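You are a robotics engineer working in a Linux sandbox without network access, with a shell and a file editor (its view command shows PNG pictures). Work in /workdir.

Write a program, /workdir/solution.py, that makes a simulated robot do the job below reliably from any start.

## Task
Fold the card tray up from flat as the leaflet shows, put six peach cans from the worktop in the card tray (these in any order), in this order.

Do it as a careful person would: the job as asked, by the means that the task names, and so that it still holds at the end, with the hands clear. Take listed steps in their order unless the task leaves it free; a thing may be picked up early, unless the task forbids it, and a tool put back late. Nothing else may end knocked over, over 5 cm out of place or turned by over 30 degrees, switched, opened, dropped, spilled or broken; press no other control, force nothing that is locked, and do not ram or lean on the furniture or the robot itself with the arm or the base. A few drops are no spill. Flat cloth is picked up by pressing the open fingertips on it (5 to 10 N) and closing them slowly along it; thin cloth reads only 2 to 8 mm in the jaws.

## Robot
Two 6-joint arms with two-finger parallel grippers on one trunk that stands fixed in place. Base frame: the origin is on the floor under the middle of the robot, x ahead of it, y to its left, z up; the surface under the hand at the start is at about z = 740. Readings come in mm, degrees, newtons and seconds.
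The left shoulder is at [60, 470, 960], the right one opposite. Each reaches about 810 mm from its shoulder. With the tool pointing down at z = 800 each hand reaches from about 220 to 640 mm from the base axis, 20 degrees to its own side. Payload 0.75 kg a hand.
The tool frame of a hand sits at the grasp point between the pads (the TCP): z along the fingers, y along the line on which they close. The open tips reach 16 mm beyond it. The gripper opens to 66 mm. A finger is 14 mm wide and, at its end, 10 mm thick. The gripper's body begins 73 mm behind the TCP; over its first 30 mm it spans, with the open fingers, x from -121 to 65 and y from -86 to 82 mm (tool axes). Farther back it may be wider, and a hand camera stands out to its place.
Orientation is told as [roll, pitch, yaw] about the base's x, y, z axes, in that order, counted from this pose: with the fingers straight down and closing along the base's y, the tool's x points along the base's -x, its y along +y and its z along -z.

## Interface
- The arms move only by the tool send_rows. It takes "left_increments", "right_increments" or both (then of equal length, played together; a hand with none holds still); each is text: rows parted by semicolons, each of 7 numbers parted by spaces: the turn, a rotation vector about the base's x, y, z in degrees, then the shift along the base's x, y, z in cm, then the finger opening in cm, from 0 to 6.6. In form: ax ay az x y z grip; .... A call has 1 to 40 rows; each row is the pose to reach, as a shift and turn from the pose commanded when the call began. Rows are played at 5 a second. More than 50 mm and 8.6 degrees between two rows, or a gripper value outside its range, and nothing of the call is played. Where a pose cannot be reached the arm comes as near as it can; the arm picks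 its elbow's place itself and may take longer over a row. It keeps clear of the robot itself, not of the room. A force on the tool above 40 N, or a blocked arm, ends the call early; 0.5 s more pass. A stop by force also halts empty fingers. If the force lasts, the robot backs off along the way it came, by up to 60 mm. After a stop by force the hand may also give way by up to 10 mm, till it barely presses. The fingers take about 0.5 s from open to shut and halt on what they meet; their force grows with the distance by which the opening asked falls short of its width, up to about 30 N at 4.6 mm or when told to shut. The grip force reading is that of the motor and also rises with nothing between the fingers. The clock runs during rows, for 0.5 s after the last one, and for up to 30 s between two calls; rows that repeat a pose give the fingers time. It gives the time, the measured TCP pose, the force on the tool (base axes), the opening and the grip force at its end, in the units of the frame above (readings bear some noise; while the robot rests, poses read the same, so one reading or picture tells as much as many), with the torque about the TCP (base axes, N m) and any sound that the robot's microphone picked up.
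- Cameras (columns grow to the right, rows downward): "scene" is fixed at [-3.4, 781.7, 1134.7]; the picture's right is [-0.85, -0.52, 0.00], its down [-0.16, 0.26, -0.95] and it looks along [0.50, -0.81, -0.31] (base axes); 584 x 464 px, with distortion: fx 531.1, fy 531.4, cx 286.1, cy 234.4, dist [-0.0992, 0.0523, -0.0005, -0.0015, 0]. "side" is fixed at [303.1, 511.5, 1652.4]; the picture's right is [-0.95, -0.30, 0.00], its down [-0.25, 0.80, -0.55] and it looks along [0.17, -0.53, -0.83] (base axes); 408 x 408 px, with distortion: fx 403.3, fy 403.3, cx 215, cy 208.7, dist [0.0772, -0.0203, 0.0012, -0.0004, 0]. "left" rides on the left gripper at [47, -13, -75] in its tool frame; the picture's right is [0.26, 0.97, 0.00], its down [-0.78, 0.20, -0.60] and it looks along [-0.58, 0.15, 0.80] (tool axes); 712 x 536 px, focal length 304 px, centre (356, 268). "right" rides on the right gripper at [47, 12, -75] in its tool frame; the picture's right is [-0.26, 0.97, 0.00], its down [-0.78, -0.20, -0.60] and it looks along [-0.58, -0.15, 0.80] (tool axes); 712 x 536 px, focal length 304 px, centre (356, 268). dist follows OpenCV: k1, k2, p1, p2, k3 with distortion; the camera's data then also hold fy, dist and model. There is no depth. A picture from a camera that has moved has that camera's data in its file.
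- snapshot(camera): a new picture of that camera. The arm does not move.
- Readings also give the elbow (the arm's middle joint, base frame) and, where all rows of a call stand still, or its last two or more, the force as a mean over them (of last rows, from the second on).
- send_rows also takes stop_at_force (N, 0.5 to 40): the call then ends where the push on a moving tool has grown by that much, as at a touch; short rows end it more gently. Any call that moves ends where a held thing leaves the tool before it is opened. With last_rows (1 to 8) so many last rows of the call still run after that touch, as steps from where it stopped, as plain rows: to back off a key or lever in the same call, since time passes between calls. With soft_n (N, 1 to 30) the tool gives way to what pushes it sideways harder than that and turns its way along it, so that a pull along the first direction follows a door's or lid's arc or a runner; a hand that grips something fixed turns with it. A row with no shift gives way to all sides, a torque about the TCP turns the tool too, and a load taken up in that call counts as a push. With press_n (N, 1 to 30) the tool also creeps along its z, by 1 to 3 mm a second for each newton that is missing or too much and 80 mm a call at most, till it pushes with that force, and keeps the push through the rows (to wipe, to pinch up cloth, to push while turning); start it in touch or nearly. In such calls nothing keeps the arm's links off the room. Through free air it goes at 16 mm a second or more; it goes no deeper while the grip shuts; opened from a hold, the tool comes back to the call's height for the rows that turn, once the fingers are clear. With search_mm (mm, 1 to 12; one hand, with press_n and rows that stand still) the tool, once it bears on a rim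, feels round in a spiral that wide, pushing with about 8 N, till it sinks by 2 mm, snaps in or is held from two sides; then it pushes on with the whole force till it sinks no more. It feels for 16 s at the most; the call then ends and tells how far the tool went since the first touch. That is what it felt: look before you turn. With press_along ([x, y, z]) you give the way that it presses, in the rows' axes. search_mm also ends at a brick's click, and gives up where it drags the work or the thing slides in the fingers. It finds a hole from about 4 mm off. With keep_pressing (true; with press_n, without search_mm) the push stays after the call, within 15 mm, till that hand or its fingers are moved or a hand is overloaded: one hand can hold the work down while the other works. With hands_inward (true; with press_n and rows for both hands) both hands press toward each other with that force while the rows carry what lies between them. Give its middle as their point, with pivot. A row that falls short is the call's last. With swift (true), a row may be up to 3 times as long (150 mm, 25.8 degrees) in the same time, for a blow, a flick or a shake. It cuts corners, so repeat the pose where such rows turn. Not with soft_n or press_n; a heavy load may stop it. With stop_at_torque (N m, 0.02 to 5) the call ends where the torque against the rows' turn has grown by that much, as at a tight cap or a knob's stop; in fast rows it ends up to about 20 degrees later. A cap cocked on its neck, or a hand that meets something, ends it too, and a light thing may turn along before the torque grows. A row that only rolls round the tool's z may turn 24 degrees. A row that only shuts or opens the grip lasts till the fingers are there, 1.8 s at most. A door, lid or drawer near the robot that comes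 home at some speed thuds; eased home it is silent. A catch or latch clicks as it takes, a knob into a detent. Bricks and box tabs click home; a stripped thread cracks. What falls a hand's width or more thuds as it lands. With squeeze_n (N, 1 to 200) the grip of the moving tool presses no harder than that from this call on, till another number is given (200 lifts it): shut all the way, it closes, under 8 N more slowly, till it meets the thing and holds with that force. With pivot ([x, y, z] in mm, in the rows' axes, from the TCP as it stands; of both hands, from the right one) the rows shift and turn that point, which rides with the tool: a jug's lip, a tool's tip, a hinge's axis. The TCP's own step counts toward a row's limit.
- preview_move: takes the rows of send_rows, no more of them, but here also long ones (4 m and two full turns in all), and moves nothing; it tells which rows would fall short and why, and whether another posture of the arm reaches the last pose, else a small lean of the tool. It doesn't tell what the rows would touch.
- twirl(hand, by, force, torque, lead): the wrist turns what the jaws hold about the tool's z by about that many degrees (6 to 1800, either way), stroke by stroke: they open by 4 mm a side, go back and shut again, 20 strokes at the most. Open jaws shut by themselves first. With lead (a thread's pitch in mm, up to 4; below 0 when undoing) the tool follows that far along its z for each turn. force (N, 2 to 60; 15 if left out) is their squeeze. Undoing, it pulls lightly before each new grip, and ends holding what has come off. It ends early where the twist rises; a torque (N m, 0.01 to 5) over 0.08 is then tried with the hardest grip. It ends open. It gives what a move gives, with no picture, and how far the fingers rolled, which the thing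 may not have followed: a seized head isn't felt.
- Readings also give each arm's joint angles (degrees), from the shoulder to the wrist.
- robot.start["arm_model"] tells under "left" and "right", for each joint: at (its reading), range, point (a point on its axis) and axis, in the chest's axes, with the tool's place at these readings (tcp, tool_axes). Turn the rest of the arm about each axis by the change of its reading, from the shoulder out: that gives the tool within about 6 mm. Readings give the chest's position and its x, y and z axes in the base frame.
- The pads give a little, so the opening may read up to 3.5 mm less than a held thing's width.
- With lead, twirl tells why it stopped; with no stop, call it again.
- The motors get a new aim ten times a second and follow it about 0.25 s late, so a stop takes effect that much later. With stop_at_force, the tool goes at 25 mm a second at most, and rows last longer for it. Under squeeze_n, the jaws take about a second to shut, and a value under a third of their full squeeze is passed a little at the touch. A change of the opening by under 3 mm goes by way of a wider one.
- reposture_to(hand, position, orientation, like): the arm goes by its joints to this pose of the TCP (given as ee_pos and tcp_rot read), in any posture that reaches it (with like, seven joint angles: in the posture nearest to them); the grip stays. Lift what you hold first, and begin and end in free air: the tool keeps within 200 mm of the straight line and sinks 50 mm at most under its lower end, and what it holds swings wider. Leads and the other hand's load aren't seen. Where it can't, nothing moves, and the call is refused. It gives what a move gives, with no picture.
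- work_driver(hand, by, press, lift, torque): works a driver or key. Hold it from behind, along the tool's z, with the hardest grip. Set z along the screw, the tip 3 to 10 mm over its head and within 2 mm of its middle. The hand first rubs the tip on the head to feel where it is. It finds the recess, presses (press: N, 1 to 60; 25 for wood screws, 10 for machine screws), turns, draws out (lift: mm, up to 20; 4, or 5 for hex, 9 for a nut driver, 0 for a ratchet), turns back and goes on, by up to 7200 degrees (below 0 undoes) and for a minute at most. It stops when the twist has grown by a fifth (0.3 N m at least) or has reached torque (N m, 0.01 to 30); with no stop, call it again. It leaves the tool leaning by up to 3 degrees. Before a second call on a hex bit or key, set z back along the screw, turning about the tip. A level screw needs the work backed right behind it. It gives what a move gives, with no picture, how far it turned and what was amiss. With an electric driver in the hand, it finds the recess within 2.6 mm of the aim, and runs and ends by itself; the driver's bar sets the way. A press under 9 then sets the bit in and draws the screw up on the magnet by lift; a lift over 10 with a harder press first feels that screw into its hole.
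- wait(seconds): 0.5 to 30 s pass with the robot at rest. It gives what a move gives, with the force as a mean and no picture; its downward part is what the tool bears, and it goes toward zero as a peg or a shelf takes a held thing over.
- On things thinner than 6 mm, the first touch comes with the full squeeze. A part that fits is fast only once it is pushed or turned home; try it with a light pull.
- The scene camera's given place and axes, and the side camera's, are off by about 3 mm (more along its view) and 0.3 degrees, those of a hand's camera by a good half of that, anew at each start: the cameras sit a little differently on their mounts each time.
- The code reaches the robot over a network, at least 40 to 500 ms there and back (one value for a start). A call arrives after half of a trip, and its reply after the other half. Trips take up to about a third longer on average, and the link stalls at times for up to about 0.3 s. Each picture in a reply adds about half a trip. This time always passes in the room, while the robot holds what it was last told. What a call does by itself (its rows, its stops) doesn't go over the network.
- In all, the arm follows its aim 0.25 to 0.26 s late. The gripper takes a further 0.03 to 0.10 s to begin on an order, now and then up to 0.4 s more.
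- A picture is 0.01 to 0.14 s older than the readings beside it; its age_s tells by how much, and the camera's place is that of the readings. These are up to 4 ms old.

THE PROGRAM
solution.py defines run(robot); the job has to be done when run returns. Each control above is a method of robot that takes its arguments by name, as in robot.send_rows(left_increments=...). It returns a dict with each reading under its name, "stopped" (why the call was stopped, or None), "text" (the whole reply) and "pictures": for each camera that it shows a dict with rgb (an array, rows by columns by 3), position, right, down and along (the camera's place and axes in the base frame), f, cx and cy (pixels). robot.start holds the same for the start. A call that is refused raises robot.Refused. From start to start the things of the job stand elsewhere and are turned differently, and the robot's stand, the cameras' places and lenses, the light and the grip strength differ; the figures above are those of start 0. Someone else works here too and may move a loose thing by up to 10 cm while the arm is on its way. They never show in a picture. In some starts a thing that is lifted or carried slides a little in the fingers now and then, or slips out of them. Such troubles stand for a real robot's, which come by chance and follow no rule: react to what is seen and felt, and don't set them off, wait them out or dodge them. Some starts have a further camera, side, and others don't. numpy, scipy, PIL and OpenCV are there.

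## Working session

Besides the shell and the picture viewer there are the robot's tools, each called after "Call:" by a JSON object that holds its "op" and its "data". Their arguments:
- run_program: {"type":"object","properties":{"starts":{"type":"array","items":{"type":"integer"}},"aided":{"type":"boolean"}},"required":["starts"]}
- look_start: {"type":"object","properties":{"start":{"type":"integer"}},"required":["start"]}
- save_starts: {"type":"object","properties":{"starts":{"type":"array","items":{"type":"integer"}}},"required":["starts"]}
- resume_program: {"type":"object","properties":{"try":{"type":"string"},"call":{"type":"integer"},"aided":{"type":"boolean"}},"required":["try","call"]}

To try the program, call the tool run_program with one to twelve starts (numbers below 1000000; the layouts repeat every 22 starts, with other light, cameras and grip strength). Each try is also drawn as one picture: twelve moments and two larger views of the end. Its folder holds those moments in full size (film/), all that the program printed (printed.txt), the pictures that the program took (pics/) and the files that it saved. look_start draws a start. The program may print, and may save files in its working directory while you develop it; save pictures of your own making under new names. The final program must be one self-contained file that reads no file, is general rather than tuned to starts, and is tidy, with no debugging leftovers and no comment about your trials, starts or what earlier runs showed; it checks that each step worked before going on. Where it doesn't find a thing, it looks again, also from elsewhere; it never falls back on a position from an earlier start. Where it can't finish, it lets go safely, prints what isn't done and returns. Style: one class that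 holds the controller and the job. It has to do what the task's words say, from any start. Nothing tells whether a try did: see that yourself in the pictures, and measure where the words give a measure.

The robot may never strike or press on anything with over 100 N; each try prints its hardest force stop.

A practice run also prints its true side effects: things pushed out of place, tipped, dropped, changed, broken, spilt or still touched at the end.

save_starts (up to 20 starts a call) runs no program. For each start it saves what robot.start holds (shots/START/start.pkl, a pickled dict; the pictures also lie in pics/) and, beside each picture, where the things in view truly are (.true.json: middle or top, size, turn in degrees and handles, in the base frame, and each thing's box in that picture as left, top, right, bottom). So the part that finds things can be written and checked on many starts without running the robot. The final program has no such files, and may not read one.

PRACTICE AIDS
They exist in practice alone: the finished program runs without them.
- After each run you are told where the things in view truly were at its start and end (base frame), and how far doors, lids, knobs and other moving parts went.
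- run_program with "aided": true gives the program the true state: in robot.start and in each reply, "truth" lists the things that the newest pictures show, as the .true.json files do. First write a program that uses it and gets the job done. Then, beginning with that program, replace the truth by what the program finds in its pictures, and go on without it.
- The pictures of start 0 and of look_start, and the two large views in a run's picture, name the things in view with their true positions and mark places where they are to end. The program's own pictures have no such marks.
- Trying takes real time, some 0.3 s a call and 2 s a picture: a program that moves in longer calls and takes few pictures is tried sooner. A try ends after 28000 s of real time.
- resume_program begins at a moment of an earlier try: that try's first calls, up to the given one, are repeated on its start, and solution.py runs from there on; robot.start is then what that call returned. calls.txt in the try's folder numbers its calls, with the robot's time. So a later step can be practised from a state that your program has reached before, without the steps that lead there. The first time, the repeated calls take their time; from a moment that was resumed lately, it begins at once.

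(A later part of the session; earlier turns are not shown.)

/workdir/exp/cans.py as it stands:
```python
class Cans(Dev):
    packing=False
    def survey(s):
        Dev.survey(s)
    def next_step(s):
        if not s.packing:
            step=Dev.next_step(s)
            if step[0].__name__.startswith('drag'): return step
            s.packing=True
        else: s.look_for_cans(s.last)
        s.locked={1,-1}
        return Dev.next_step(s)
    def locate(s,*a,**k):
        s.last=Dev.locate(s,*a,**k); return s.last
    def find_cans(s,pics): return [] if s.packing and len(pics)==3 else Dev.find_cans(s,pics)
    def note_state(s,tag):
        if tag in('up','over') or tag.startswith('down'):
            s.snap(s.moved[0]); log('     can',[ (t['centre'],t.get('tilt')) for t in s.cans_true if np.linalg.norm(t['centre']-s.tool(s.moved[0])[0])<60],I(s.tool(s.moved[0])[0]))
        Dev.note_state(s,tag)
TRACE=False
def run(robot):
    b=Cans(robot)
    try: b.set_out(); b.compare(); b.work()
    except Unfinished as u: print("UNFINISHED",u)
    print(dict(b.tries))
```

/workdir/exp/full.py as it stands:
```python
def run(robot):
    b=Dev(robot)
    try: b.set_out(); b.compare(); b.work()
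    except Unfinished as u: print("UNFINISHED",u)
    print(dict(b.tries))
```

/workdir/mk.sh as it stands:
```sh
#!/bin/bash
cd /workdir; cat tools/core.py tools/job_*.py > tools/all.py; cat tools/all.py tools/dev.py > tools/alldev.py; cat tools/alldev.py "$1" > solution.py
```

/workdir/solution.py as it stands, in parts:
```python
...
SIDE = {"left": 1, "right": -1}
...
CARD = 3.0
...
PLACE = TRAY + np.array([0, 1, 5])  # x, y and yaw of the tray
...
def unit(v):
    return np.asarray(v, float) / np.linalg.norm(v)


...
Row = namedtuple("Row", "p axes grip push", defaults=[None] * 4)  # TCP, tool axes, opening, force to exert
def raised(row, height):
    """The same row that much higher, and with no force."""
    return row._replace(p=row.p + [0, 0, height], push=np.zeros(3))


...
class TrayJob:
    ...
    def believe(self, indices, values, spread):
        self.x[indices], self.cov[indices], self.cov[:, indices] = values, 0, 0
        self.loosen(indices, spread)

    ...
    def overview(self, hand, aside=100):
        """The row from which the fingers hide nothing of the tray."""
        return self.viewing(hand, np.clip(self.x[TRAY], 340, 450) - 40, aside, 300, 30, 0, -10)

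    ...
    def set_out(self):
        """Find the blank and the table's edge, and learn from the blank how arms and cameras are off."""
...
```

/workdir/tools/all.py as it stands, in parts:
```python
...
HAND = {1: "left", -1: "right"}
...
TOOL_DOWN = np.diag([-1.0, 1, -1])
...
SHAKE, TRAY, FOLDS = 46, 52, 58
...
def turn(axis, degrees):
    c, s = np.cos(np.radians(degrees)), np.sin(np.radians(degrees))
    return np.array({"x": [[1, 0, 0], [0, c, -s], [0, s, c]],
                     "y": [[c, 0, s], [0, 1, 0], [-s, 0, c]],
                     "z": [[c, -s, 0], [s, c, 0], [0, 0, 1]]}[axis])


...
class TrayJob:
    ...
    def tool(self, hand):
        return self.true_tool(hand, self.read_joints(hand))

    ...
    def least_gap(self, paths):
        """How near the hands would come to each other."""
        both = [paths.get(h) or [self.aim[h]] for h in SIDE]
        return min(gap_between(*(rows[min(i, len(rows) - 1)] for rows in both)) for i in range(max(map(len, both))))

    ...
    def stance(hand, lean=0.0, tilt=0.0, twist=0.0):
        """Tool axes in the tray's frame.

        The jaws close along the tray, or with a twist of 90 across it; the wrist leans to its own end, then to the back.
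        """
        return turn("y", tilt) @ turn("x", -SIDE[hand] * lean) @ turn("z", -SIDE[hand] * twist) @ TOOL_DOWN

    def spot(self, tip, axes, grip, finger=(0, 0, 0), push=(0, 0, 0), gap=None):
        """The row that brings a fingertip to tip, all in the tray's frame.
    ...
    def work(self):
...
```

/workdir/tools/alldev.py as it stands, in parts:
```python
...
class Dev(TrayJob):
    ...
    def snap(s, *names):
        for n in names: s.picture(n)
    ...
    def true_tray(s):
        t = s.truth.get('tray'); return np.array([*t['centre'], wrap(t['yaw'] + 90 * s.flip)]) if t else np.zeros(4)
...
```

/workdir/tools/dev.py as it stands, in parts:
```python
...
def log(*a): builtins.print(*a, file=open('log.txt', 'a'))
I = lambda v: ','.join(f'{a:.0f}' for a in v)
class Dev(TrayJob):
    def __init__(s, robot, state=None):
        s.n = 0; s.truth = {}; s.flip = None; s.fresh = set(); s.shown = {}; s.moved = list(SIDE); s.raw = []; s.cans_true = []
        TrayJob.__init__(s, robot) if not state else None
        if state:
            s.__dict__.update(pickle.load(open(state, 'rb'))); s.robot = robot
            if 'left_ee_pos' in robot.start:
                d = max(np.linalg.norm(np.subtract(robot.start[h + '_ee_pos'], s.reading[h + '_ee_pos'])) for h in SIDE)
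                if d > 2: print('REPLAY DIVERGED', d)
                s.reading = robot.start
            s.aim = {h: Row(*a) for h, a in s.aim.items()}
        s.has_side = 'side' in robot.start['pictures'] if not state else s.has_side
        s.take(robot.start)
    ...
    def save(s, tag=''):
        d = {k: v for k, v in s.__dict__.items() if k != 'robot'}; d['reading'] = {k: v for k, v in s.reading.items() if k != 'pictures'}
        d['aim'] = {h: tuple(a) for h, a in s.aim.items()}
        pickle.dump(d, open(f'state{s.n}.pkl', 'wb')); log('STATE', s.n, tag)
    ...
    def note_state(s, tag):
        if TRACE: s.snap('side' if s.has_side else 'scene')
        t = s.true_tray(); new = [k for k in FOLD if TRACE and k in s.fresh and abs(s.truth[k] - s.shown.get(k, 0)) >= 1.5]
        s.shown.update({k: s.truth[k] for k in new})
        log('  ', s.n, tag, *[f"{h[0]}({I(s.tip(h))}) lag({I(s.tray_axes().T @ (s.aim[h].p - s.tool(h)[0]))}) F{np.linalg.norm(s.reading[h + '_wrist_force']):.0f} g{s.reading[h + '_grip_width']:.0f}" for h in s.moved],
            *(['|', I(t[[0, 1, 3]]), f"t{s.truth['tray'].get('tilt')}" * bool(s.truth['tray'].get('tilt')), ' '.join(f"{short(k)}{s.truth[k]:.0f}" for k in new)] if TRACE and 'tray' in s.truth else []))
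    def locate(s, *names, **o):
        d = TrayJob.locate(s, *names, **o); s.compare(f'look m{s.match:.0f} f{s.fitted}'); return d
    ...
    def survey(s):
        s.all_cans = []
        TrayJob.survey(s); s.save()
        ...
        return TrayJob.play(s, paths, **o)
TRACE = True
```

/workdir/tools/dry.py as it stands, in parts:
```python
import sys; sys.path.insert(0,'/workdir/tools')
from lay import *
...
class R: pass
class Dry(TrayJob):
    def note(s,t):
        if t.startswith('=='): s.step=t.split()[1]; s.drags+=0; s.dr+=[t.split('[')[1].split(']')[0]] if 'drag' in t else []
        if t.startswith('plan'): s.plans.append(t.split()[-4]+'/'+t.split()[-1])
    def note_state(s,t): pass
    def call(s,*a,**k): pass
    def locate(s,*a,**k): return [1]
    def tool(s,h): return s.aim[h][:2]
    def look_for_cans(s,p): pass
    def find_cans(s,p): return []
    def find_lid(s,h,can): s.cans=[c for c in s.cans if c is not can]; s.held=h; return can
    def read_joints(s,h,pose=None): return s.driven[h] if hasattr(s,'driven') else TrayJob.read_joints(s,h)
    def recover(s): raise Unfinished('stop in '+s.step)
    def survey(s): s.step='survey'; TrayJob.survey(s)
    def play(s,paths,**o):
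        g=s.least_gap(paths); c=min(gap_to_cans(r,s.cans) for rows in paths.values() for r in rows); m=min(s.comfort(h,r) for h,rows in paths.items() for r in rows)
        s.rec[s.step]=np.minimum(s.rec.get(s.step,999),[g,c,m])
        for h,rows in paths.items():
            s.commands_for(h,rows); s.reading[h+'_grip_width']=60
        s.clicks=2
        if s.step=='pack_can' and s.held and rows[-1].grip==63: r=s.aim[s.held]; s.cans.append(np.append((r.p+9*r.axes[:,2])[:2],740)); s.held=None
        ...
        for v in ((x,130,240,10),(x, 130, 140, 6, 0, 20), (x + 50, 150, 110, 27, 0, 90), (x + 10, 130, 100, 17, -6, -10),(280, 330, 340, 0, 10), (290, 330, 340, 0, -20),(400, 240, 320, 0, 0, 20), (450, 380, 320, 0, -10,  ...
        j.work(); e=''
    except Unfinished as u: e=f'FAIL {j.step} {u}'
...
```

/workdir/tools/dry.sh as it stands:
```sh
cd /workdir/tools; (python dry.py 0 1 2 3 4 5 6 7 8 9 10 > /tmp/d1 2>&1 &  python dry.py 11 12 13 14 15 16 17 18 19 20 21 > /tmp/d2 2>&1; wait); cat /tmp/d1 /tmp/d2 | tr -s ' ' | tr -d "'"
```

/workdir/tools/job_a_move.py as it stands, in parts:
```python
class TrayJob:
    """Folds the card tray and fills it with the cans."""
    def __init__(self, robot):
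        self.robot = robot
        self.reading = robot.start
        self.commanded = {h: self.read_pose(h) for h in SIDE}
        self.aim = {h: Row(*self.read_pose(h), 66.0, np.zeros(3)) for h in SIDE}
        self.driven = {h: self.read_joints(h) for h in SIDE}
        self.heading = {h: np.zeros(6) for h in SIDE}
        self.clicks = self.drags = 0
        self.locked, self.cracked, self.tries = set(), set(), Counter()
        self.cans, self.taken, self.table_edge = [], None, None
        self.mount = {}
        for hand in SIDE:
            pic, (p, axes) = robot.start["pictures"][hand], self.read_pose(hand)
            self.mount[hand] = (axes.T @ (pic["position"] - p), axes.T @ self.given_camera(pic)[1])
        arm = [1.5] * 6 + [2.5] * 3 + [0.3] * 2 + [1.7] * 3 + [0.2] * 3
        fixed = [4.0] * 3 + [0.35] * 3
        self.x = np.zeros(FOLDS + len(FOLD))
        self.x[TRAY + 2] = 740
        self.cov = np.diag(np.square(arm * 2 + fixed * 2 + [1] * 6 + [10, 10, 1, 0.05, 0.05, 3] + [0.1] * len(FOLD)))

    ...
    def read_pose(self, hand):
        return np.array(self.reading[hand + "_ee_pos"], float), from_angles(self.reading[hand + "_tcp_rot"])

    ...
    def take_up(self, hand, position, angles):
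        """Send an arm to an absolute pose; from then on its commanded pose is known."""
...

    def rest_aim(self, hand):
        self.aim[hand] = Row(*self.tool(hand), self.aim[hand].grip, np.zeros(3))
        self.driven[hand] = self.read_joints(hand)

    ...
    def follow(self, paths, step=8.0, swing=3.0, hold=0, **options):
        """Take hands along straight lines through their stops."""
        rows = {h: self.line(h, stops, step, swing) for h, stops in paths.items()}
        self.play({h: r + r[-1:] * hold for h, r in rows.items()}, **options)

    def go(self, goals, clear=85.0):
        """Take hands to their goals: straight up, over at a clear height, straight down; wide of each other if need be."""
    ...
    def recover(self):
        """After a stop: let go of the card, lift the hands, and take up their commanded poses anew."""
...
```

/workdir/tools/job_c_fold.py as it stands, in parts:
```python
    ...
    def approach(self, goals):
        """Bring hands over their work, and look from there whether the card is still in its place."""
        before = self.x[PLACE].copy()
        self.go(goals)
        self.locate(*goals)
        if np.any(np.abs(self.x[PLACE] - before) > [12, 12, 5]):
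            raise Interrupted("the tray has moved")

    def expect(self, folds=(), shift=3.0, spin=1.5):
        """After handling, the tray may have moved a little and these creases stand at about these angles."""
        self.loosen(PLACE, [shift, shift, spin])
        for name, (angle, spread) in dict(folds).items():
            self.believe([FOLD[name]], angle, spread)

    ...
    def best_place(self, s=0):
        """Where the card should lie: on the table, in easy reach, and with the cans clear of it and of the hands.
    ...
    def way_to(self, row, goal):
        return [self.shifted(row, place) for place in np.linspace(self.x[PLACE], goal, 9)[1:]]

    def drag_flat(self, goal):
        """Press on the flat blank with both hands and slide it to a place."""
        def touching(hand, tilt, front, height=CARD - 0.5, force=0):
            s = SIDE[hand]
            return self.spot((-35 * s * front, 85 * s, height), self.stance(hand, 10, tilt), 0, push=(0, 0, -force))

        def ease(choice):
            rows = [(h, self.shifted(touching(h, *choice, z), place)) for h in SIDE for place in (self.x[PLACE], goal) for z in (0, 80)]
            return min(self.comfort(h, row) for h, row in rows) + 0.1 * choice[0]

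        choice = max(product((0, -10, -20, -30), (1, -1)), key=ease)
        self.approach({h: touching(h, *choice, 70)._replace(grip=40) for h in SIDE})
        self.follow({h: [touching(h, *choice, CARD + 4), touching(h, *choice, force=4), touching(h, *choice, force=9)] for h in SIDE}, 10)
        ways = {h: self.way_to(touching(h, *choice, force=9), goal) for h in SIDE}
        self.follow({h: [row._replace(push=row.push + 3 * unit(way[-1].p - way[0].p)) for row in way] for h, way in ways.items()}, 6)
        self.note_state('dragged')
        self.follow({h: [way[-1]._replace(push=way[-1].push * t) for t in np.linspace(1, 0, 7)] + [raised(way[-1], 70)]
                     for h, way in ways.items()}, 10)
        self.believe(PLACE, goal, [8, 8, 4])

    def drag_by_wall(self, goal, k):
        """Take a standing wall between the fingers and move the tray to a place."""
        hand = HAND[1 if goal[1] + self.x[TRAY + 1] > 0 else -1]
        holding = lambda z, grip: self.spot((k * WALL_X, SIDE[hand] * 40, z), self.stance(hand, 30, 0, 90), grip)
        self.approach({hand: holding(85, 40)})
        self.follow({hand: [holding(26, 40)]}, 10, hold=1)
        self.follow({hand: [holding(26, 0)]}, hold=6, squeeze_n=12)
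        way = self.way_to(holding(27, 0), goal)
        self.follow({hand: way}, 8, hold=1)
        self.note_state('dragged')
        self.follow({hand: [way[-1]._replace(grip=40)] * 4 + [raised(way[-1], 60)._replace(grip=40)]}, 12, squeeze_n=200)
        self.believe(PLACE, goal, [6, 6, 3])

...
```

```bash
cd /workdir/tools; python - <<'E'
def sub(f,a,b,new):
    s=open(f).read(); i=s.index(a); k=s.index(b,i) if b else len(s); open(f,'w').write(s[:i]+new+s[k:])
sub('job_c_fold.py','        self.follow({h: [touching(h, *choice, CARD + 4)','        self.believe(PLACE, goal, [8','''        self.follow({h: [touching(h, *choice, CARD + 4), touching(h, *choice, force=5)] for h in SIDE}, 10)
        ways = {h: self.way_to(touching(h, *choice, force=5), goal) for h in SIDE}
        self.follow({h: [self.aim[h]] * 4 + [row._replace(push=row.push + self.SIDEWAYS * unit(way[-1].p - way[0].p)) for row in way]
                     for h, way in ways.items()}, self.STEP, 1.5, hold=2, press_n=self.PRESS)
        self.note_state('dragged')
        self.follow({h: [raised(way[-1], 4)] * 3 + [raised(way[-1], 70)] for h, way in ways.items()}, 10)
        self.take_up_both()
''')
sub('job_a_move.py','''        for hand in SIDE:
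            self.take_up(hand, self.read_pose''',None,'        self.take_up_both()\n')
sub('job_a_move.py','    def rest_aim','    def rest_aim','''    def take_up_both(self):
        for hand in SIDE:
            self.take_up(hand, self.read_pose(hand)[0] + [0, 0, 20], self.reading[hand + "_tcp_rot"])

''')
s=open('dev.py').read()
s=s.replace("d['aim'] = {h: tuple(a) for h, a in s.aim.items()}","d['aim'] = {h: tuple(a) for h, a in s.aim.items()}; d['taken'] = s.taken and tuple(s.taken); d.pop('last', 0)")
s=s.replace("s.aim = {h: Row(*a) for h, a in s.aim.items()}","s.aim = {h: Row(*a) for h, a in s.aim.items()}; s.taken = s.taken and Row(*s.taken)")
s=s.replace("TRACE = True","""TRACE = True
def guarded(f):
    def run(robot):
        import traceback
        try: f(robot)
        except Exception: log(traceback.format_exc()); print('CRASH')
    return run""")
open('dev.py','w').write(s)
E
sed -i 's/^def run/@guarded\ndef run/' ../exp/cans.py ../exp/full.py
cat > ../exp/drag.py <<'E'
TRACE=False
@guarded
def run(robot):
    b=Dev(robot); b.set_out(); b.survey(); home=b.x[PLACE].copy(); goal=b.best_place()[0]
    for P,S,T in ((5,3,5),(9,4,5),(3,2,4),(7,0,3)):
        b.PRESS,b.SIDEWAYS,b.STEP=P,S,T
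        for g in (goal,home):
            a=b.x[PLACE].copy()
            try: b.drag_flat(g)
            except Interrupted as w: b.recover(); b.expect(shift=20,spin=10)
            b.go({h:b.overview(h) for h in SIDE},130); b.locate('left'); log('RESULT',P,S,T,'from',I(a-g),'left',I(b.x[PLACE]-g))
E
cd ..; ./mk.sh exp/drag.py; python -c "import ast;ast.parse(open('solution.py').read())"
```

```text
(no output)
```

Call:
{"op": "run_program", "data": {"starts": [104,111,100], "aided": true}}

```text
start 104: the program ran to its end; ended at 247 s after 124 calls; force stops 3, the hardest at 40 N; side effects: none; picture: runs/052_start104/film.png
truly, at the start (base frame, mm): card tray middle [438.0, 41.0, 741.0], turned -132.0 degrees; peach can middle [272.0, 355.0, 785.0], turned -134.0 degrees; card tray inside top [441.0, 38.0, 743.0], turned -132.0 degrees; peach can middle [371.0, 298.0, 785.0], turned -67.0 degrees; peach can middle [267.0, -338.0, 785.0], turned -95.0 degrees; peach can middle [280.0, 269.0, 785.0], turned -87.0 degrees; peach can middle [342.0, -311.0, 785.0], turned -82.0 degrees; peach can middle [459.0, -322.0, 785.0], turned -113.0 degrees; card tray front wall middle [361.0, 110.0, 741.0], turned to 0.0 degrees (shut 90.0, open 0.0); card tray left front ear middle [458.0, 216.0, 741.0], turned to 0.0 degrees (shut 90.0, open 0.0); card tray right wall top middle [325.0, -86.0, 741.0], turned to 0.0 degrees (shut 90.0, open 0.0); card tray right inner wall middle [305.0, -108.0, 741.0], turned to 0.0 degrees (shut 90.0, open 0.0); card tray right outer wall middle [345.0, -64.0, 741.0], turned to 0.0 degrees (shut 90.0, open 0.0); card tray right back ear middle [418.0, -135.0, 741.0], turned to 0.0 degrees (shut 90.0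, open 0.0); card tray left outer wall middle [531.0, 145.0, 741.0], turned to 0.0 degrees (shut 90.0, open 0.0); card tray right front ear middle [266.0, 1.0, 741.0], turned to 0.0 degrees (shut 90.0, open 0.0)
truly, at the end (base frame, mm): card tray middle [439.0, 39.0, 741.0], turned -125.0 degrees; peach can middle [272.0, 355.0, 785.0], turned -134.0 degrees; card tray inside top [442.0, 37.0, 743.0], turned -125.0 degrees; peach can middle [371.0, 298.0, 785.0], turned -67.0 degrees; peach can middle [267.0, -338.0, 785.0], turned -95.0 degrees; peach can middle [280.0, 269.0, 785.0], turned -87.0 degrees; peach can middle [342.0, -311.0, 785.0], turned -82.0 degrees; peach can middle [459.0, -322.0, 785.0], turned -113.0 degrees; card tray front wall middle [355.0, 99.0, 742.0], turned to 0.4 degrees (shut 90.0, open 0.0); card tray right outer wall middle [358.0, -75.0, 742.0], turned to 0.1 degrees (shut 90.0, open 0.0); card tray left front ear middle [439.0, 216.0, 742.0], turned to 0.5 degrees (shut 90.0, open 0.0); card tray right wall top middle [340.0, -99.0, 742.0], turned to 0.0 degrees (shut 90.0, open 0.0); card tray right back ear middle [438.0, -137.0, 742.0], turned to 0.1 degrees (shut 90.0, open 0.0); card tray right inner wall middle [323.0, -123.0, 742.0], turned to -0.0 degrees (shut 90.0, open 0.0); card tray left outer wall middle [520.0, 153.0, 742.0], turned to 0.1 degrees (shut 90.0, open 0.0); card tray left wall top middle [537.0, 178.0, 742.0], turned to -0.1 degrees (shut 90.0, open 0.0)
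truly, parts that move: card tray front wall turns from 90 (shut) to 0 (open) degrees: 0 at the start, 0 to 0.5 on the way, 0.4 at the end; card tray left front ear turns from 90 (shut) to 0 (open) degrees: 0 at the start, 0 to 0.6 on the way, 0.5 at the end; card tray right wall top turns from 90 (shut) to 0 (open) degrees: 0 at the start, 0 to 0 on the way, 0 at the end; card tray right inner wall turns from 90 (shut) to 0 (open) degrees: 0 at the start, 0 to 0 on the way, -0 at the end; card tray right outer wall turns from 90 (shut) to 0 (open) degrees: 0 at the start, 0 to 0.4 on the way, 0.1 at the end; card tray right back ear turns from 90 (shut) to 0 (open) degrees: 0 at the start, 0 to 0.3 on the way, 0.1 at the end; card tray left outer wall turns from 90 (shut) to 0 (open) degrees: 0 at the start, 0 to 0.6 on the way, 0.1 at the end; card tray right front ear turns from 90 (shut) to 0 (open) degrees: 0 at the start, 0 to 0.3 on the way, 0.2 at the end

start 111: the program ran to its end; ended at 260 s after 125 calls; force stops 4, the hardest at 40 N; side effects: none; picture: runs/052_start111/film.png
truly, at the start (base frame, mm): card tray middle [392.0, -11.0, 741.0], turned -119.0 degrees; peach can middle [530.0, -296.0, 785.0], turned -134.0 degrees; card tray inside top [395.0, -13.0, 743.0], turned -119.0 degrees; peach can middle [410.0, 297.0, 785.0], turned -90.0 degrees; peach can middle [327.0, 276.0, 785.0], turned -124.0 degrees; peach can middle [523.0, 326.0, 785.0], turned -34.0 degrees; peach can middle [303.0, -340.0, 785.0], turned -114.0 degrees; peach can middle [394.0, -289.0, 785.0], turned -49.0 degrees; card tray left front ear middle [373.0, 165.0, 741.0], turned to 0.0 degrees (shut 90.0, open 0.0); card tray front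 wall middle [302.0, 39.0, 741.0], turned to 0.0 degrees (shut 90.0, open 0.0); card tray left outer wall middle [460.0, 111.0, 741.0], turned to 0.0 degrees (shut 90.0, open 0.0); card tray right back ear middle [410.0, -187.0, 741.0], turned to 0.0 degrees (shut 90.0, open 0.0); card tray left wall top middle [474.0, 137.0, 741.0], turned to 0.0 degrees (shut 90.0, open 0.0); card tray right wall top middle [309.0, -159.0, 741.0], turned to 0.0 degrees (shut 90.0, open 0.0); card tray right inner wall middle [295.0, -185.0, 741.0], turned to 0.0 degrees (shut 90.0, open 0.0); card tray right outer wall middle [324.0, -133.0, 741.0], turned to 0.0 degrees (shut 90.0, open 0.0)
truly, at the end (base frame, mm): card tray middle [398.0, -18.0, 741.0], turned -114.0 degrees; peach can middle [530.0, -296.0, 785.0], turned -134.0 degrees; card tray inside top [402.0, -19.0, 743.0], turned -114.0 degrees; peach can middle [410.0, 297.0, 785.0], turned -90.0 degrees; peach can middle [327.0, 276.0, 785.0], turned -124.0 degrees; peach can middle [523.0, 326.0, 785.0], turned -34.0 degrees; peach can middle [303.0, -340.0, 785.0], turned -114.0 degrees; peach can middle [394.0, -289.0, 785.0], turned -49.0 degrees; card tray right outer wall middle [340.0, -145.0, 742.0], turned to 0.0 degrees (shut 90.0, open 0.0); card tray right wall top middle [328.0, -172.0, 742.0], turned to -0.0 degrees (shut 90.0, open 0.0); card tray left front ear middle [365.0, 156.0, 742.0], turned to 0.4 degrees (shut 90.0, open 0.0); card tray front wall middle [304.0, 25.0, 742.0], turned to 0.4 degrees (shut 90.0, open 0.0); card tray right inner wall middle [316.0, -199.0, 742.0], turned to -0.0 degrees (shut 90.0, open 0.0); card tray right front ear middle [246.0, -107.0, 742.0], turned to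 0.2 degrees (shut 90.0, open 0.0); card tray left outer wall middle [456.0, 110.0, 742.0], turned to 0.2 degrees (shut 90.0, open 0.0); card tray right back ear middle [431.0, -191.0, 742.0], turned to 0.3 degrees (shut 90.0, open 0.0)
truly, parts that move: card tray left front ear turns from 90 (shut) to 0 (open) degrees: 0 at the start, 0 to 0.5 on the way, 0.4 at the end; card tray front wall turns from 90 (shut) to 0 (open) degrees: 0 at the start, 0 to 0.4 on the way, 0.4 at the end; card tray left outer wall turns from 90 (shut) to 0 (open) degrees: 0 at the start, 0 to 0.7 on the way, 0.2 at the end; card tray right back ear turns from 90 (shut) to 0 (open) degrees: 0 at the start, 0 to 0.4 on the way, 0.3 at the end; card tray left wall top turns from 90 (shut) to 0 (open) degrees: 0 at the start, -0.1 to 0 on the way, -0.1 at the end; card tray right wall top turns from 90 (shut) to 0 (open) degrees: 0 at the start, 0 to 0 on the way, -0 at the end; card tray right inner wall turns from 90 (shut) to 0 (open) degrees: 0 at the start, 0 to 0 on the way, -0 at the end; card tray right outer wall turns from 90 (shut) to 0 (open) degrees: 0 at the start, 0 to 0.5 on the way, 0 at the end

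start 100: the program ran to its end; ended at 279 s after 123 calls; force stops 2, the hardest at 40 N; side effects: none; picture: runs/052_start100/film.png
truly, at the start (base frame, mm): card tray middle [477.0, -9.0, 741.0], turned 107.0 degrees; peach can middle [683.0, 315.0, 785.0], turned -39.0 degrees; card tray inside top [473.0, -10.0, 743.0], turned 107.0 degrees; peach can middle [418.0, 288.0, 785.0], turned -147.0 degrees; peach can middle [421.0, -342.0, 785.0], turned -134.0 degrees; peach can middle [653.0, -303.0, 785.0], turned -148.0 degrees; peach can middle [508.0, 271.0, 785.0], turned -84.0 degrees; peach can middle [510.0, -297.0, 785.0], turned -67.0 degrees; card tray left back ear middle [422.0, -176.0, 741.0], turned to 0.0 degrees (shut 90.0, open 0.0); card tray back wall middle [379.0, -39.0, 741.0], turned to 0.0 degrees (shut 90.0, open 0.0); card tray left outer wall middle [518.0, -142.0, 741.0], turned to 0.0 degrees (shut 90.0, open 0.0); card tray left wall top middle [527.0, -171.0, 741.0], turned to 0.0 degrees (shut 90.0, open 0.0); card tray right back ear middle [338.0, 99.0, 741.0], turned to 0.0 degrees (shut 90.0, open 0.0); card tray left inner wall middle [536.0, -199.0, 741.0], turned to 0.0 degrees (shut 90.0, open 0.0); card tray right wall top middle [427.0, 154.0, 741.0], turned to 0.0 degrees (shut 90.0, open 0.0); card tray right outer wall middle [436.0, 125.0, 741.0], turned to 0.0 degrees (shut 90.0, open 0.0)
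truly, at the end (base frame, mm): card tray middle [473.0, -7.0, 741.0], turned 102.0 degrees; peach can middle [683.0, 315.0, 785.0], turned -39.0 degrees; card tray inside top [469.0, -8.0, 743.0], turned 102.0 degrees; peach can middle [418.0, 288.0, 785.0], turned -147.0 degrees; peach can middle [421.0, -342.0, 785.0], turned -134.0 degrees; peach can middle [653.0, -303.0, 785.0], turned -148.0 degrees; peach can middle [508.0, 271.0, 785.0], turned -84.0 degrees; peach can middle [510.0, -297.0, 785.0], turned -67.0 degrees; card tray right outer wall middle [444.0, 130.0, 742.0], turned to 0.0 degrees (shut 90.0, open 0.0); card tray left back ear middle [403.0, -170.0, 742.0], turned to 0.6 degrees (shut 90.0, open 0.0); card tray right back ear middle [343.0, 113.0, 742.0], turned to 0.3 degrees (shut 90.0, open 0.0); card tray right wall top middle [437.0, 159.0, 742.0], turned to -0.0 degrees (shut 90.0, open 0.0); card tray back wall middle [372.0, -29.0, 742.0], turned to 0.6 degrees (shut 90.0, open 0.0); card tray right inner wall middle [431.0, 188.0, 742.0], turned to -0.0 degrees (shut 90.0, open 0.0); card tray left outer wall middle [502.0, -144.0, 742.0], turned to 0.3 degrees (shut 90.0, open 0.0); card tray left wall top middle [508.0, -173.0, 742.0], turned to -0.1 degrees (shut 90.0, open 0.0)
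truly, parts that move: card tray left back ear turns from 90 (shut) to 0 (open) degrees: 0 at the start, 0 to 0.6 on the way, 0.6 at the end; card tray back wall turns from 90 (shut) to 0 (open) degrees: 0 at the start, 0 to 0.6 on the way, 0.6 at the end; card tray left outer wall turns from 90 (shut) to 0 (open) degrees: 0 at the start, 0 to 0.3 on the way, 0.3 at the end; card tray left wall top turns from 90 (shut) to 0 (open) degrees: 0 at the start, -0.1 to 0 on the way, -0.1 at the end; card tray right back ear turns from 90 (shut) to 0 (open) degrees: 0 at the start, 0 to 0.3 on the way, 0.3 at the end; card tray left inner wall turns from 90 (shut) to 0 (open) degrees: 0 at the start, -0.1 to 0 on the way, -0 at the end; card tray right wall top turns from 90 (shut) to 0 (open) degrees: 0 at the start, 0 to 0 on the way, -0 at the end; card tray right outer wall turns from 90 (shut) to 0 (open) degrees: 0 at the start, 0 to 0.5 on the way, 0 at the end
```

```bash
cd /workdir; for d in runs/052*; do echo "--$d"; grep -h -v -E "look|STATE|cans" $d/log.txt | cut -c1-130; done
```

```text
--runs/052_start100
  !! 31 ['stopped in row 20 (right hand): the force on the tool passed its limit at 40 N (the readings are from after the stop); t
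RESULT 5 3 5 from 43,-10,17 left 27,-4,11
   44 dragged l(41,79,5) lag(-1,0,-1) F13 g0 r(-9,-100,5) lag(-1,3,0) F8 g0
RESULT 5 3 5 from -16,6,-6 left 1,1,-2
  !! 56 ['stopped in row 19 (left hand): the force on the tool passed its limit at 40 N (the readings are from after the stop); th
RESULT 9 4 5 from 45,-9,15 left 32,-6,10
   69 dragged l(38,77,5) lag(-3,6,-0) F14 g0 r(-12,-95,4) lag(-3,0,1) F17 g0
RESULT 9 4 5 from -11,4,-7 left 5,2,-3
   81 dragged l(11,88,6) lag(-1,5,-2) F5 g0 r(-93,-54,5) lag(-6,0,0) F9 g0
RESULT 3 2 4 from 48,-8,14 left 18,-3,7
   93 dragged l(46,82,5) lag(-1,-2,-1) F9 g0 r(4,-101,5) lag(0,2,-0) F10 g0
RESULT 3 2 4 from -25,7,-10 left -9,5,-6
   105 dragged l(28,84,5) lag(-10,4,-0) F10 g0 r(-64,-69,4) lag(-20,5,0) F15 g0
RESULT 7 0 3 from 34,-5,11 left 20,-3,6
   117 dragged l(42,82,5) lag(-1,-1,-0) F13 g0 r(-1,-96,4) lag(5,-4,0) F14 g0
RESULT 7 0 3 from -23,7,-11 left -5,2,-5
--runs/052_start104
  !! 31 ['stopped in row 31 (right hand): the force on the tool passed its limit at 40 N (the readings are from after the stop); t
RESULT 5 3 5 from 25,24,-42 left 15,11,-28
   44 dragged l(-11,110,5) lag(0,-3,-0) F11 g0 r(15,-76,5) lag(1,1,-1) F11 g0
RESULT 5 3 5 from -10,-13,14 left -3,-2,6
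  !! 56 ['stopped in row 15 (left hand): the force on the tool passed its limit at 40 N (the readings are from after the stop); th
RESULT 9 4 5 from 22,22,-36 left 19,5,-31
   69 dragged l(-21,110,5) lag(-2,-2,-0) F15 g0 r(15,-69,5) lag(-1,-2,-0) F16 g0
RESULT 9 4 5 from -6,-18,10 left 3,-4,4
   81 dragged l(-84,11,5) lag(-6,1,-0) F8 g0 r(73,-81,5) lag(-3,3,-1) F6 g0
RESULT 3 2 4 from 28,20,-38 left 3,-1,-20
   93 dragged l(9,124,5) lag(2,-2,-1) F9 g0 r(12,-63,5) lag(1,1,-1) F9 g0
RESULT 3 2 4 from -22,-25,22 left -8,-5,11
  !! 105 ['stopped in row 15 (right hand): the force on the tool passed its limit at 40 N (the readings are from after the stop); 
RESULT 7 0 3 from 17,18,-31 left 18,20,-29
   118 dragged l(-15,96,4) lag(4,2,0) F13 g0 r(29,-85,5) lag(-9,2,-0) F12 g0
RESULT 7 0 3 from -7,-4,13 left 1,-3,6
--runs/052_start111
  !! 31 ['stopped in row 17 (left hand): the force on the tool passed its limit at 40 N (the readings are from after the stop); th
RESULT 5 3 5 from -10,12,-34 left -10,2,-28
   44 dragged l(-31,103,5) lag(1,-5,-1) F11 g0 r(19,-80,5) lag(3,1,-1) F6 g0
RESULT 5 3 5 from 0,-10,6 left 0,-2,2
  !! 56 ['stopped in row 9 (right hand): the force on the tool passed its limit at 40 N (the readings are from after the stop); th
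RESULT 9 4 5 from -10,10,-32 left -9,4,-31
   69 dragged l(-33,97,5) lag(-2,-3,-1) F7 g0 r(28,-79,4) lag(-1,-0,-1) F14 g0
RESULT 9 4 5 from 1,-8,3 left 3,-1,1
  !! 81 ['stopped in row 20 (left hand): the force on the tool passed its limit at 40 N (the readings are from after the stop); th
RESULT 3 2 4 from -7,11,-33 left -10,1,-26
   94 dragged l(-30,103,5) lag(2,-4,-2) F8 g0 r(16,-80,5) lag(4,1,-1) F3 g0
RESULT 3 2 4 from 0,-11,7 left -1,-4,4
  !! 106 ['stopped in row 15 (left hand): the force on the tool passed its limit at 40 N (the readings are from after the stop); t
RESULT 7 0 3 from -11,8,-30 left -7,-1,-26
   119 dragged l(-33,95,5) lag(3,4,-1) F13 g0 r(20,-75,4) lag(-4,-3,-1) F10 g0
RESULT 7 0 3 from 3,-13,8 left 6,-6,5
```

```bash
cd /workdir; cat > exp/drag2.py <<'E'
TRACE=False
@guarded
def run(robot):
    b=Dev(robot); b.set_out(); b.survey(); home=b.x[PLACE].copy(); goal=b.best_place()[0]
    def show(t,pic):
        if pic: b.snap('scene')
        log(t,*[f"{h[0]} F({I(b.reading[h+'_wrist_force'])}) lag({I(b.aim[h].p-b.tool(h)[0])}) hd({I(b.heading[h][:3])})" for h in SIDE],f'gap{b.least_gap({}):.0f}',I(b.true_tray()[[0,1,3]]) if pic else '')
    for X,Y,F in ((35,85,7),(-66,104,7),(0,160,7)):
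        t=lambda h,z=CARD-.5,f=0: b.spot((-X*SIDE[h],Y*SIDE[h],z),b.stance(h,10,-10),0,push=(0,0,-f))
        g=goal if abs(b.x[TRAY+5]-goal[2])>15 else home
        log('TRY',X,Y,F,I(b.x[PLACE]),I(g))
        try:
            b.go({h:t(h,70) for h in SIDE}); b.follow({h:[t(h,CARD+4),t(h,f=4),t(h,f=F)] for h in SIDE},10); show('down',0)
            ways={h:b.way_to(t(h,f=F),g) for h in SIDE}
            for i in range(8):
                b.follow({h:[w[i]] for h,w in ways.items()},4); show(i,i%2)
            b.follow({h:[raised(w[-1],4)]*3+[raised(w[-1],70)] for h,w in ways.items()},10); b.believe(PLACE,g,[8,8,4])
        except Interrupted as w: show('stop',1); b.recover(); b.expect(shift=20,spin=10)
        b.go({h:b.overview(h) for h in SIDE},130); b.locate('left'); log('left',I(b.x[PLACE]-g))
E
./mk.sh exp/drag2.py
```

```text
(no output)
```

Call:
{"op": "run_program", "data": {"starts": [111], "aided": true}}

```text
start 111: the program ran to its end; ended at 122 s after 68 calls; force stops 2, the hardest at 40 N; side effects: none; picture: runs/053_start111/film.png
truly, at the start (base frame, mm): card tray middle [392.0, -11.0, 741.0], turned -119.0 degrees; peach can middle [530.0, -296.0, 785.0], turned -134.0 degrees; card tray inside top [395.0, -13.0, 743.0], turned -119.0 degrees; peach can middle [410.0, 297.0, 785.0], turned -90.0 degrees; peach can middle [327.0, 276.0, 785.0], turned -124.0 degrees; peach can middle [523.0, 326.0, 785.0], turned -34.0 degrees; peach can middle [303.0, -340.0, 785.0], turned -114.0 degrees; peach can middle [394.0, -289.0, 785.0], turned -49.0 degrees; card tray left front ear middle [373.0, 165.0, 741.0], turned to 0.0 degrees (shut 90.0, open 0.0); card tray front wall middle [302.0, 39.0, 741.0], turned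 to 0.0 degrees (shut 90.0, open 0.0); card tray left outer wall middle [460.0, 111.0, 741.0], turned to 0.0 degrees (shut 90.0, open 0.0); card tray right back ear middle [410.0, -187.0, 741.0], turned to 0.0 degrees (shut 90.0, open 0.0); card tray left wall top middle [474.0, 137.0, 741.0], turned to 0.0 degrees (shut 90.0, open 0.0); card tray right wall top middle [309.0, -159.0, 741.0], turned to 0.0 degrees (shut 90.0, open 0.0); card tray right inner wall middle [295.0, -185.0, 741.0], turned to 0.0 degrees (shut 90.0, open 0.0); card tray right outer wall middle [324.0, -133.0, 741.0], turned to 0.0 degrees (shut 90.0, open 0.0)
truly, at the end (base frame, mm): card tray middle [402.0, -13.0, 742.0], turned -91.0 degrees; peach can middle [530.0, -296.0, 785.0], turned -134.0 degrees; card tray inside top [406.0, -13.0, 743.0], turned -91.0 degrees; peach can middle [410.0, 297.0, 785.0], turned -90.0 degrees; peach can middle [327.0, 276.0, 785.0], turned -124.0 degrees; peach can middle [523.0, 326.0, 785.0], turned -34.0 degrees; peach can middle [303.0, -340.0, 785.0], turned -114.0 degrees; peach can middle [394.0, -289.0, 785.0], turned -48.0 degrees; card tray right outer wall middle [400.0, -153.0, 742.0], turned to 0.0 degrees (shut 90.0, open 0.0); card tray left outer wall middle [404.0, 127.0, 742.0], turned to -0.1 degrees (shut 90.0, open 0.0); card tray right front ear middle [298.0, -156.0, 742.0], turned to 0.0 degrees (shut 90.0, open 0.0); card tray right wall top middle [400.0, -183.0, 742.0], turned to 0.0 degrees (shut 90.0, open 0.0); card tray left front ear middle [302.0, 132.0, 742.0], turned to 0.1 degrees (shut 90.0, open 0.0); card tray left wall top middle [405.0, 156.0, 742.0], turned to -0.0 degrees (shut 90.0, open 0.0); card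 tray right inner wall middle [399.0, -213.0, 742.0], turned to 0.0 degrees (shut 90.0, open 0.0); card tray front wall middle [299.0, -12.0, 742.0], turned to 0.2 degrees (shut 90.0, open 0.0)
truly, parts that move: card tray left front ear turns from 90 (shut) to 0 (open) degrees: 0 at the start, 0 to 0.2 on the way, 0.1 at the end; card tray front wall turns from 90 (shut) to 0 (open) degrees: 0 at the start, 0 to 0.2 on the way, 0.2 at the end; card tray left outer wall turns from 90 (shut) to 0 (open) degrees: 0 at the start, -0.1 to 0.3 on the way, -0.1 at the end; card tray right back ear turns from 90 (shut) to 0 (open) degrees: 0 at the start, 0 to 0 on the way, 0 at the end; card tray left wall top turns from 90 (shut) to 0 (open) degrees: 0 at the start, 0 to 0.2 on the way, -0 at the end; card tray right wall top turns from 90 (shut) to 0 (open) degrees: 0 at the start, 0 to 0 on the way, 0 at the end; card tray right inner wall turns from 90 (shut) to 0 (open) degrees: 0 at the start, 0 to 0 on the way, 0 at the end; card tray right outer wall turns from 90 (shut) to 0 (open) degrees: 0 at the start, 0 to 0.7 on the way, 0 at the end
```

```bash
cd /workdir; for d in runs/053*; do grep -h -v -E "look|STATE|cans" $d/log.txt | cut -c1-130; done
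```

```text
TRY 35 85 7 386,-8,-29 396,-20,5
down l F(2,-2,11) lag(2,-0,-1) hd(1,1,1) r F(2,2,10) lag(1,1,-1) hd(1,1,1) gap62 
0 l F(6,-4,2) lag(-2,-2,-1) hd(1,-1,1) r F(-9,-5,14) lag(7,-2,-0) hd(-1,1,-1) gap62 
1 l F(6,-4,1) lag(-3,-4,-2) hd(1,-1,1) r F(-8,-3,12) lag(6,-4,-0) hd(-1,1,-1) gap62 395,-10,-26
  !! 31 ['stopped in row 3 (right hand): the force on the tool passed its limit at 40 N (the readings are from after the stop); th
stop l F(-2,2,1) lag(0,0,0) hd(1,-1,1) r F(2,3,0) lag(0,0,0) hd(-1,1,-1) gap58 395,-11,-26
left -7,10,-31
TRY -66 104 7 389,-10,-26 396,-20,5
down l F(2,-2,9) lag(0,-2,-1) hd(-1,1,1) r F(0,0,12) lag(1,1,-0) hd(1,1,1) gap133 
0 l F(7,-5,2) lag(-0,-0,-2) hd(1,-1,1) r F(2,8,2) lag(4,-1,-1) hd(-1,-1,1) gap133 
1 l F(7,-7,3) lag(-0,-0,-1) hd(1,-1,1) r F(0,8,3) lag(4,-1,-1) hd(-1,-1,1) gap133 396,-16,-21
2 l F(8,-6,3) lag(0,-0,-1) hd(1,-1,1) r F(1,8,0) lag(3,-1,-1) hd(-1,-1,1) gap133 
3 l F(8,-6,4) lag(-0,-0,-1) hd(1,-1,1) r F(0,6,3) lag(4,-2,-1) hd(-1,-1,1) gap133 398,-19,-14
4 l F(8,-6,3) lag(-0,-0,-1) hd(1,-1,1) r F(0,7,3) lag(4,-1,-1) hd(-1,-1,1) gap133 
5 l F(7,-6,2) lag(0,-1,-1) hd(1,-1,1) r F(0,7,2) lag(3,-1,-1) hd(-1,-1,1) gap133 400,-23,-7
6 l F(7,-5,3) lag(-0,-1,-1) hd(1,-1,1) r F(-1,4,2) lag(3,-0,-1) hd(-1,-1,1) gap133 
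7 l F(7,-5,2) lag(-1,-1,-1) hd(1,-1,1) r F(-4,-2,4) lag(3,0,-2) hd(-1,-0,-1) gap133 401,-24,-1
left -1,-1,-6
TRY 0 160 7 395,-21,-1 386,-8,-29
down l F(1,-1,12) lag(2,-0,-0) hd(0,1,1) r F(-6,1,38) lag(-2,-7,-18) hd(1,1,1) gap186 
  !! 60 ['stopped in row 2 (right hand): the force on the tool passed its limit at 40 N (the readings are from after the stop); th
stop l F(-3,4,8) lag(0,0,0) hd(-1,1,-1) r F(-3,-0,9) lag(0,0,0) hd(1,-1,1) gap183 401,-24,-1
left 11,-2,28
```

```bash
cd /workdir/tools
python - <<'E'
def sub(f,a,b,new):
    s=open(f).read(); i=s.index(a); k=s.index(b,i) if b else len(s); open(f,'w').write(s[:i]+new+s[k:])
sub('job_c_fold.py','    def drag_flat','    def drag_by_wall','''    def drag_pressed(self, places, goal):
        """Press on the base at these places, one for each hand named, and move the card to a goal."""
        def touching(hand, height, force=0):
            return self.spot((*places[hand], height), self.stance(hand, 20, -10), 0, push=(0, 0, -force))

        self.approach({h: touching(h, 70)._replace(grip=40) if h in places else self.overview(h, 170) for h in SIDE})
        self.follow({h: [touching(h, CARD + 4), touching(h, CARD - 0.5, 4), touching(h, CARD - 0.5, 9)] for h in places}, 10)
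        ways = {h: self.way_to(touching(h, CARD - 0.5, 9), goal) for h in places}
        self.follow({h: [row._replace(push=row.push + 2 * unit(way[-1].p - way[0].p)) for row in way] for h, way in ways.items()}, 6)
        self.note_state('dragged')
        self.follow({h: [way[-1]._replace(push=way[-1].push * t) for t in np.linspace(1, 0, 5)] + [raised(way[-1], 70)]
                     for h, way in ways.items()}, 10)
        self.believe(PLACE, goal, [8, 8, 5])

    def drag_flat(self, goal):
        """Slide the flat blank with one hand, then turn it with both at the corners from which the arms pull, not push."""
        if np.linalg.norm(goal[:2] - self.x[TRAY:TRAY + 2]) > 10:
            s = 1 if goal[1] + self.x[TRAY + 1] > 0 else -1
            self.drag_pressed({HAND[s]: (-30, s * 30)}, np.append(goal[:2], self.x[TRAY + 5]))
        spin = goal[2] - self.x[TRAY + 5]
        if abs(spin) > 4:
            self.drag_pressed({h: (s * np.sign(spin) * 66, s * 100) for h, s in SIDE.items()}, self.x[PLACE] + [0, 0, 1.1 * spin])

''')
sub('job_a_move.py','    def take_up_both','    def rest_aim','')
s=open('job_a_move.py').read().replace('        self.take_up_both()\n','''        for hand in SIDE:
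            self.take_up(hand, self.read_pose(hand)[0] + [0, 0, 20], self.reading[hand + "_tcp_rot"])
'''); open('job_a_move.py','w').write(s)
s=open('dry.py').read().replace("j.work(); e=''","j.work(); e=''").replace("class Dry(TrayJob):","class Dry(TrayJob):\n    def next_step(s):\n        r=TrayJob.next_step(s)\n        return None if os.environ.get('FLAT') and r and 'drag' not in r[0].__name__ else r").replace("import sys;","import sys,os;")
open('dry.py','w').write(s)
E
cd ..; ./mk.sh exp/cans.py; cd tools; FLAT=1 bash dry.sh
```

```text
0 [486. -35. -8.] 282.0 420., -5., 0. {drag_flat: [113, 77, 5]} 
1 [392. -11. -29.] 240.0 402., -25., 5. {drag_flat: [113, 23, 1]} 
2 [374. -47. 13.] 252.0 396., -35., 0. {} 
3 [488. 52. -8.] 279.0 420., 5., 0. {drag_flat: [103, 55, 6]} 
4 [513. -46. 7.] 336.0 420., 5., 0. {drag_flat: [100, 70, 5]} 
5 [395. -16. 17.] 246.0 396., -15., 0. {drag_flat: [101, 43, 5]} 
6 [428. -63. 13.] 300.0 402., -35., 5. {} 
7 [496. 26. -1.] 300.0 414., 10., 0. {} 
8 [440. -47. 3.] 279.0 414., -15., 0. {} 
9 [405. -49. 10.] 243.0 {} 
10 [394. -21. -5.] 174.0 {} 
11 [497. -76. 30.] 285.0 402., -30., 5. {} 
12 [477. -9. 17.] 339.0 426., 0., 0. {drag_flat: [113, 57, 6]} 
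13 [440. -53. -18.] 240.0 414., -10., 0. {drag_flat: [113, 41, 4]} 
14 [407. 50. -4.] 237.0 402., 30., 0. {} 
15 [426. -37. 8.] 243.0 {} 
16 [438. 41. -42.] 225.0 414., 15., 0. {} FAIL drag_flat the left arm cannot reach [532. 51. 827.]
17 [414. 36. -31.] 243.0 402., 30., 0. {} 
18 [458. -38. 12.] 297.0 396., -35., 0. {} 
19 [495. -4. 1.] 345.0 426., -5., 0. {} 
20 [501. -2. 1.] 303.0 420., -5., 0. {} 
21 [454. 61. -2.] 249.0 396., 35., 0. {} 
```

```bash
cd /workdir/tools; python - <<'E'
s=open('job_c_fold.py').read()
s=s.replace('''            return self.spot((*places[hand], height), self.stance(hand, 20, -10), 0, push=(0, 0, -force))
''','''            axes = turn("z", -SIDE[hand] * 50 - (self.x[TRAY + 5] + goal[2]) / 2) @ turn("y", -25) @ TOOL_DOWN
            return self.spot((*places[hand], height), axes, 0, push=(0, 0, -force))
'''.replace('(self.x[TRAY + 5] + goal[2]) / 2','self.x[TRAY + 5]'))
open('job_c_fold.py','w').write(s)
E
cd ..; ./mk.sh exp/cans.py; cd tools; FLAT=1 bash dry.sh | grep -E "FAIL|drag"
```

```text
0 [486. -35. -8.] 282.0 420., -5., 0. {drag_flat: [92, 87, 0]} 
1 [392. -11. -29.] 240.0 402., -25., 5. {drag_flat: [89, 30, -3]} 
2 [374. -47. 13.] 252.0 396., -35., 0. {drag_flat: [108, 53, 2]} 
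3 [488. 52. -8.] 279.0 420., 5., 0. {drag_flat: [85, 78, 1]} 
4 [513. -46. 7.] 336.0 420., 5., 0. {drag_flat: [82, 66, 0]} 
5 [395. -16. 17.] 246.0 396., -15., 0. {drag_flat: [95, 65, 0]} 
6 [428. -63. 13.] 300.0 402., -35., 5. {drag_flat: [102, 57, 3]} 
11 [497. -76. 30.] 285.0 402., -30., 5. {drag_flat: [80, 56, 3]} 
12 [477. -9. 17.] 339.0 426., 0., 0. {drag_flat: [104, 72, 1]} 
13 [440. -53. -18.] 240.0 414., -10., 0. {drag_flat: [78, 57, -1]} 
14 [407. 50. -4.] 237.0 402., 30., 0. {drag_flat: [107, 75, 4]} 
16 [438. 41. -42.] 225.0 414., 15., 0. {drag_flat: [78, 79, 4]} 
17 [414. 36. -31.] 243.0 402., 30., 0. {drag_flat: [91, 59, 3]} 
18 [458. -38. 12.] 297.0 396., -35., 0. {drag_flat: [109, 90, 2]} 
21 [454. 61. -2.] 249.0 396., 35., 0. {drag_flat: [102, 110, 5]} 
```

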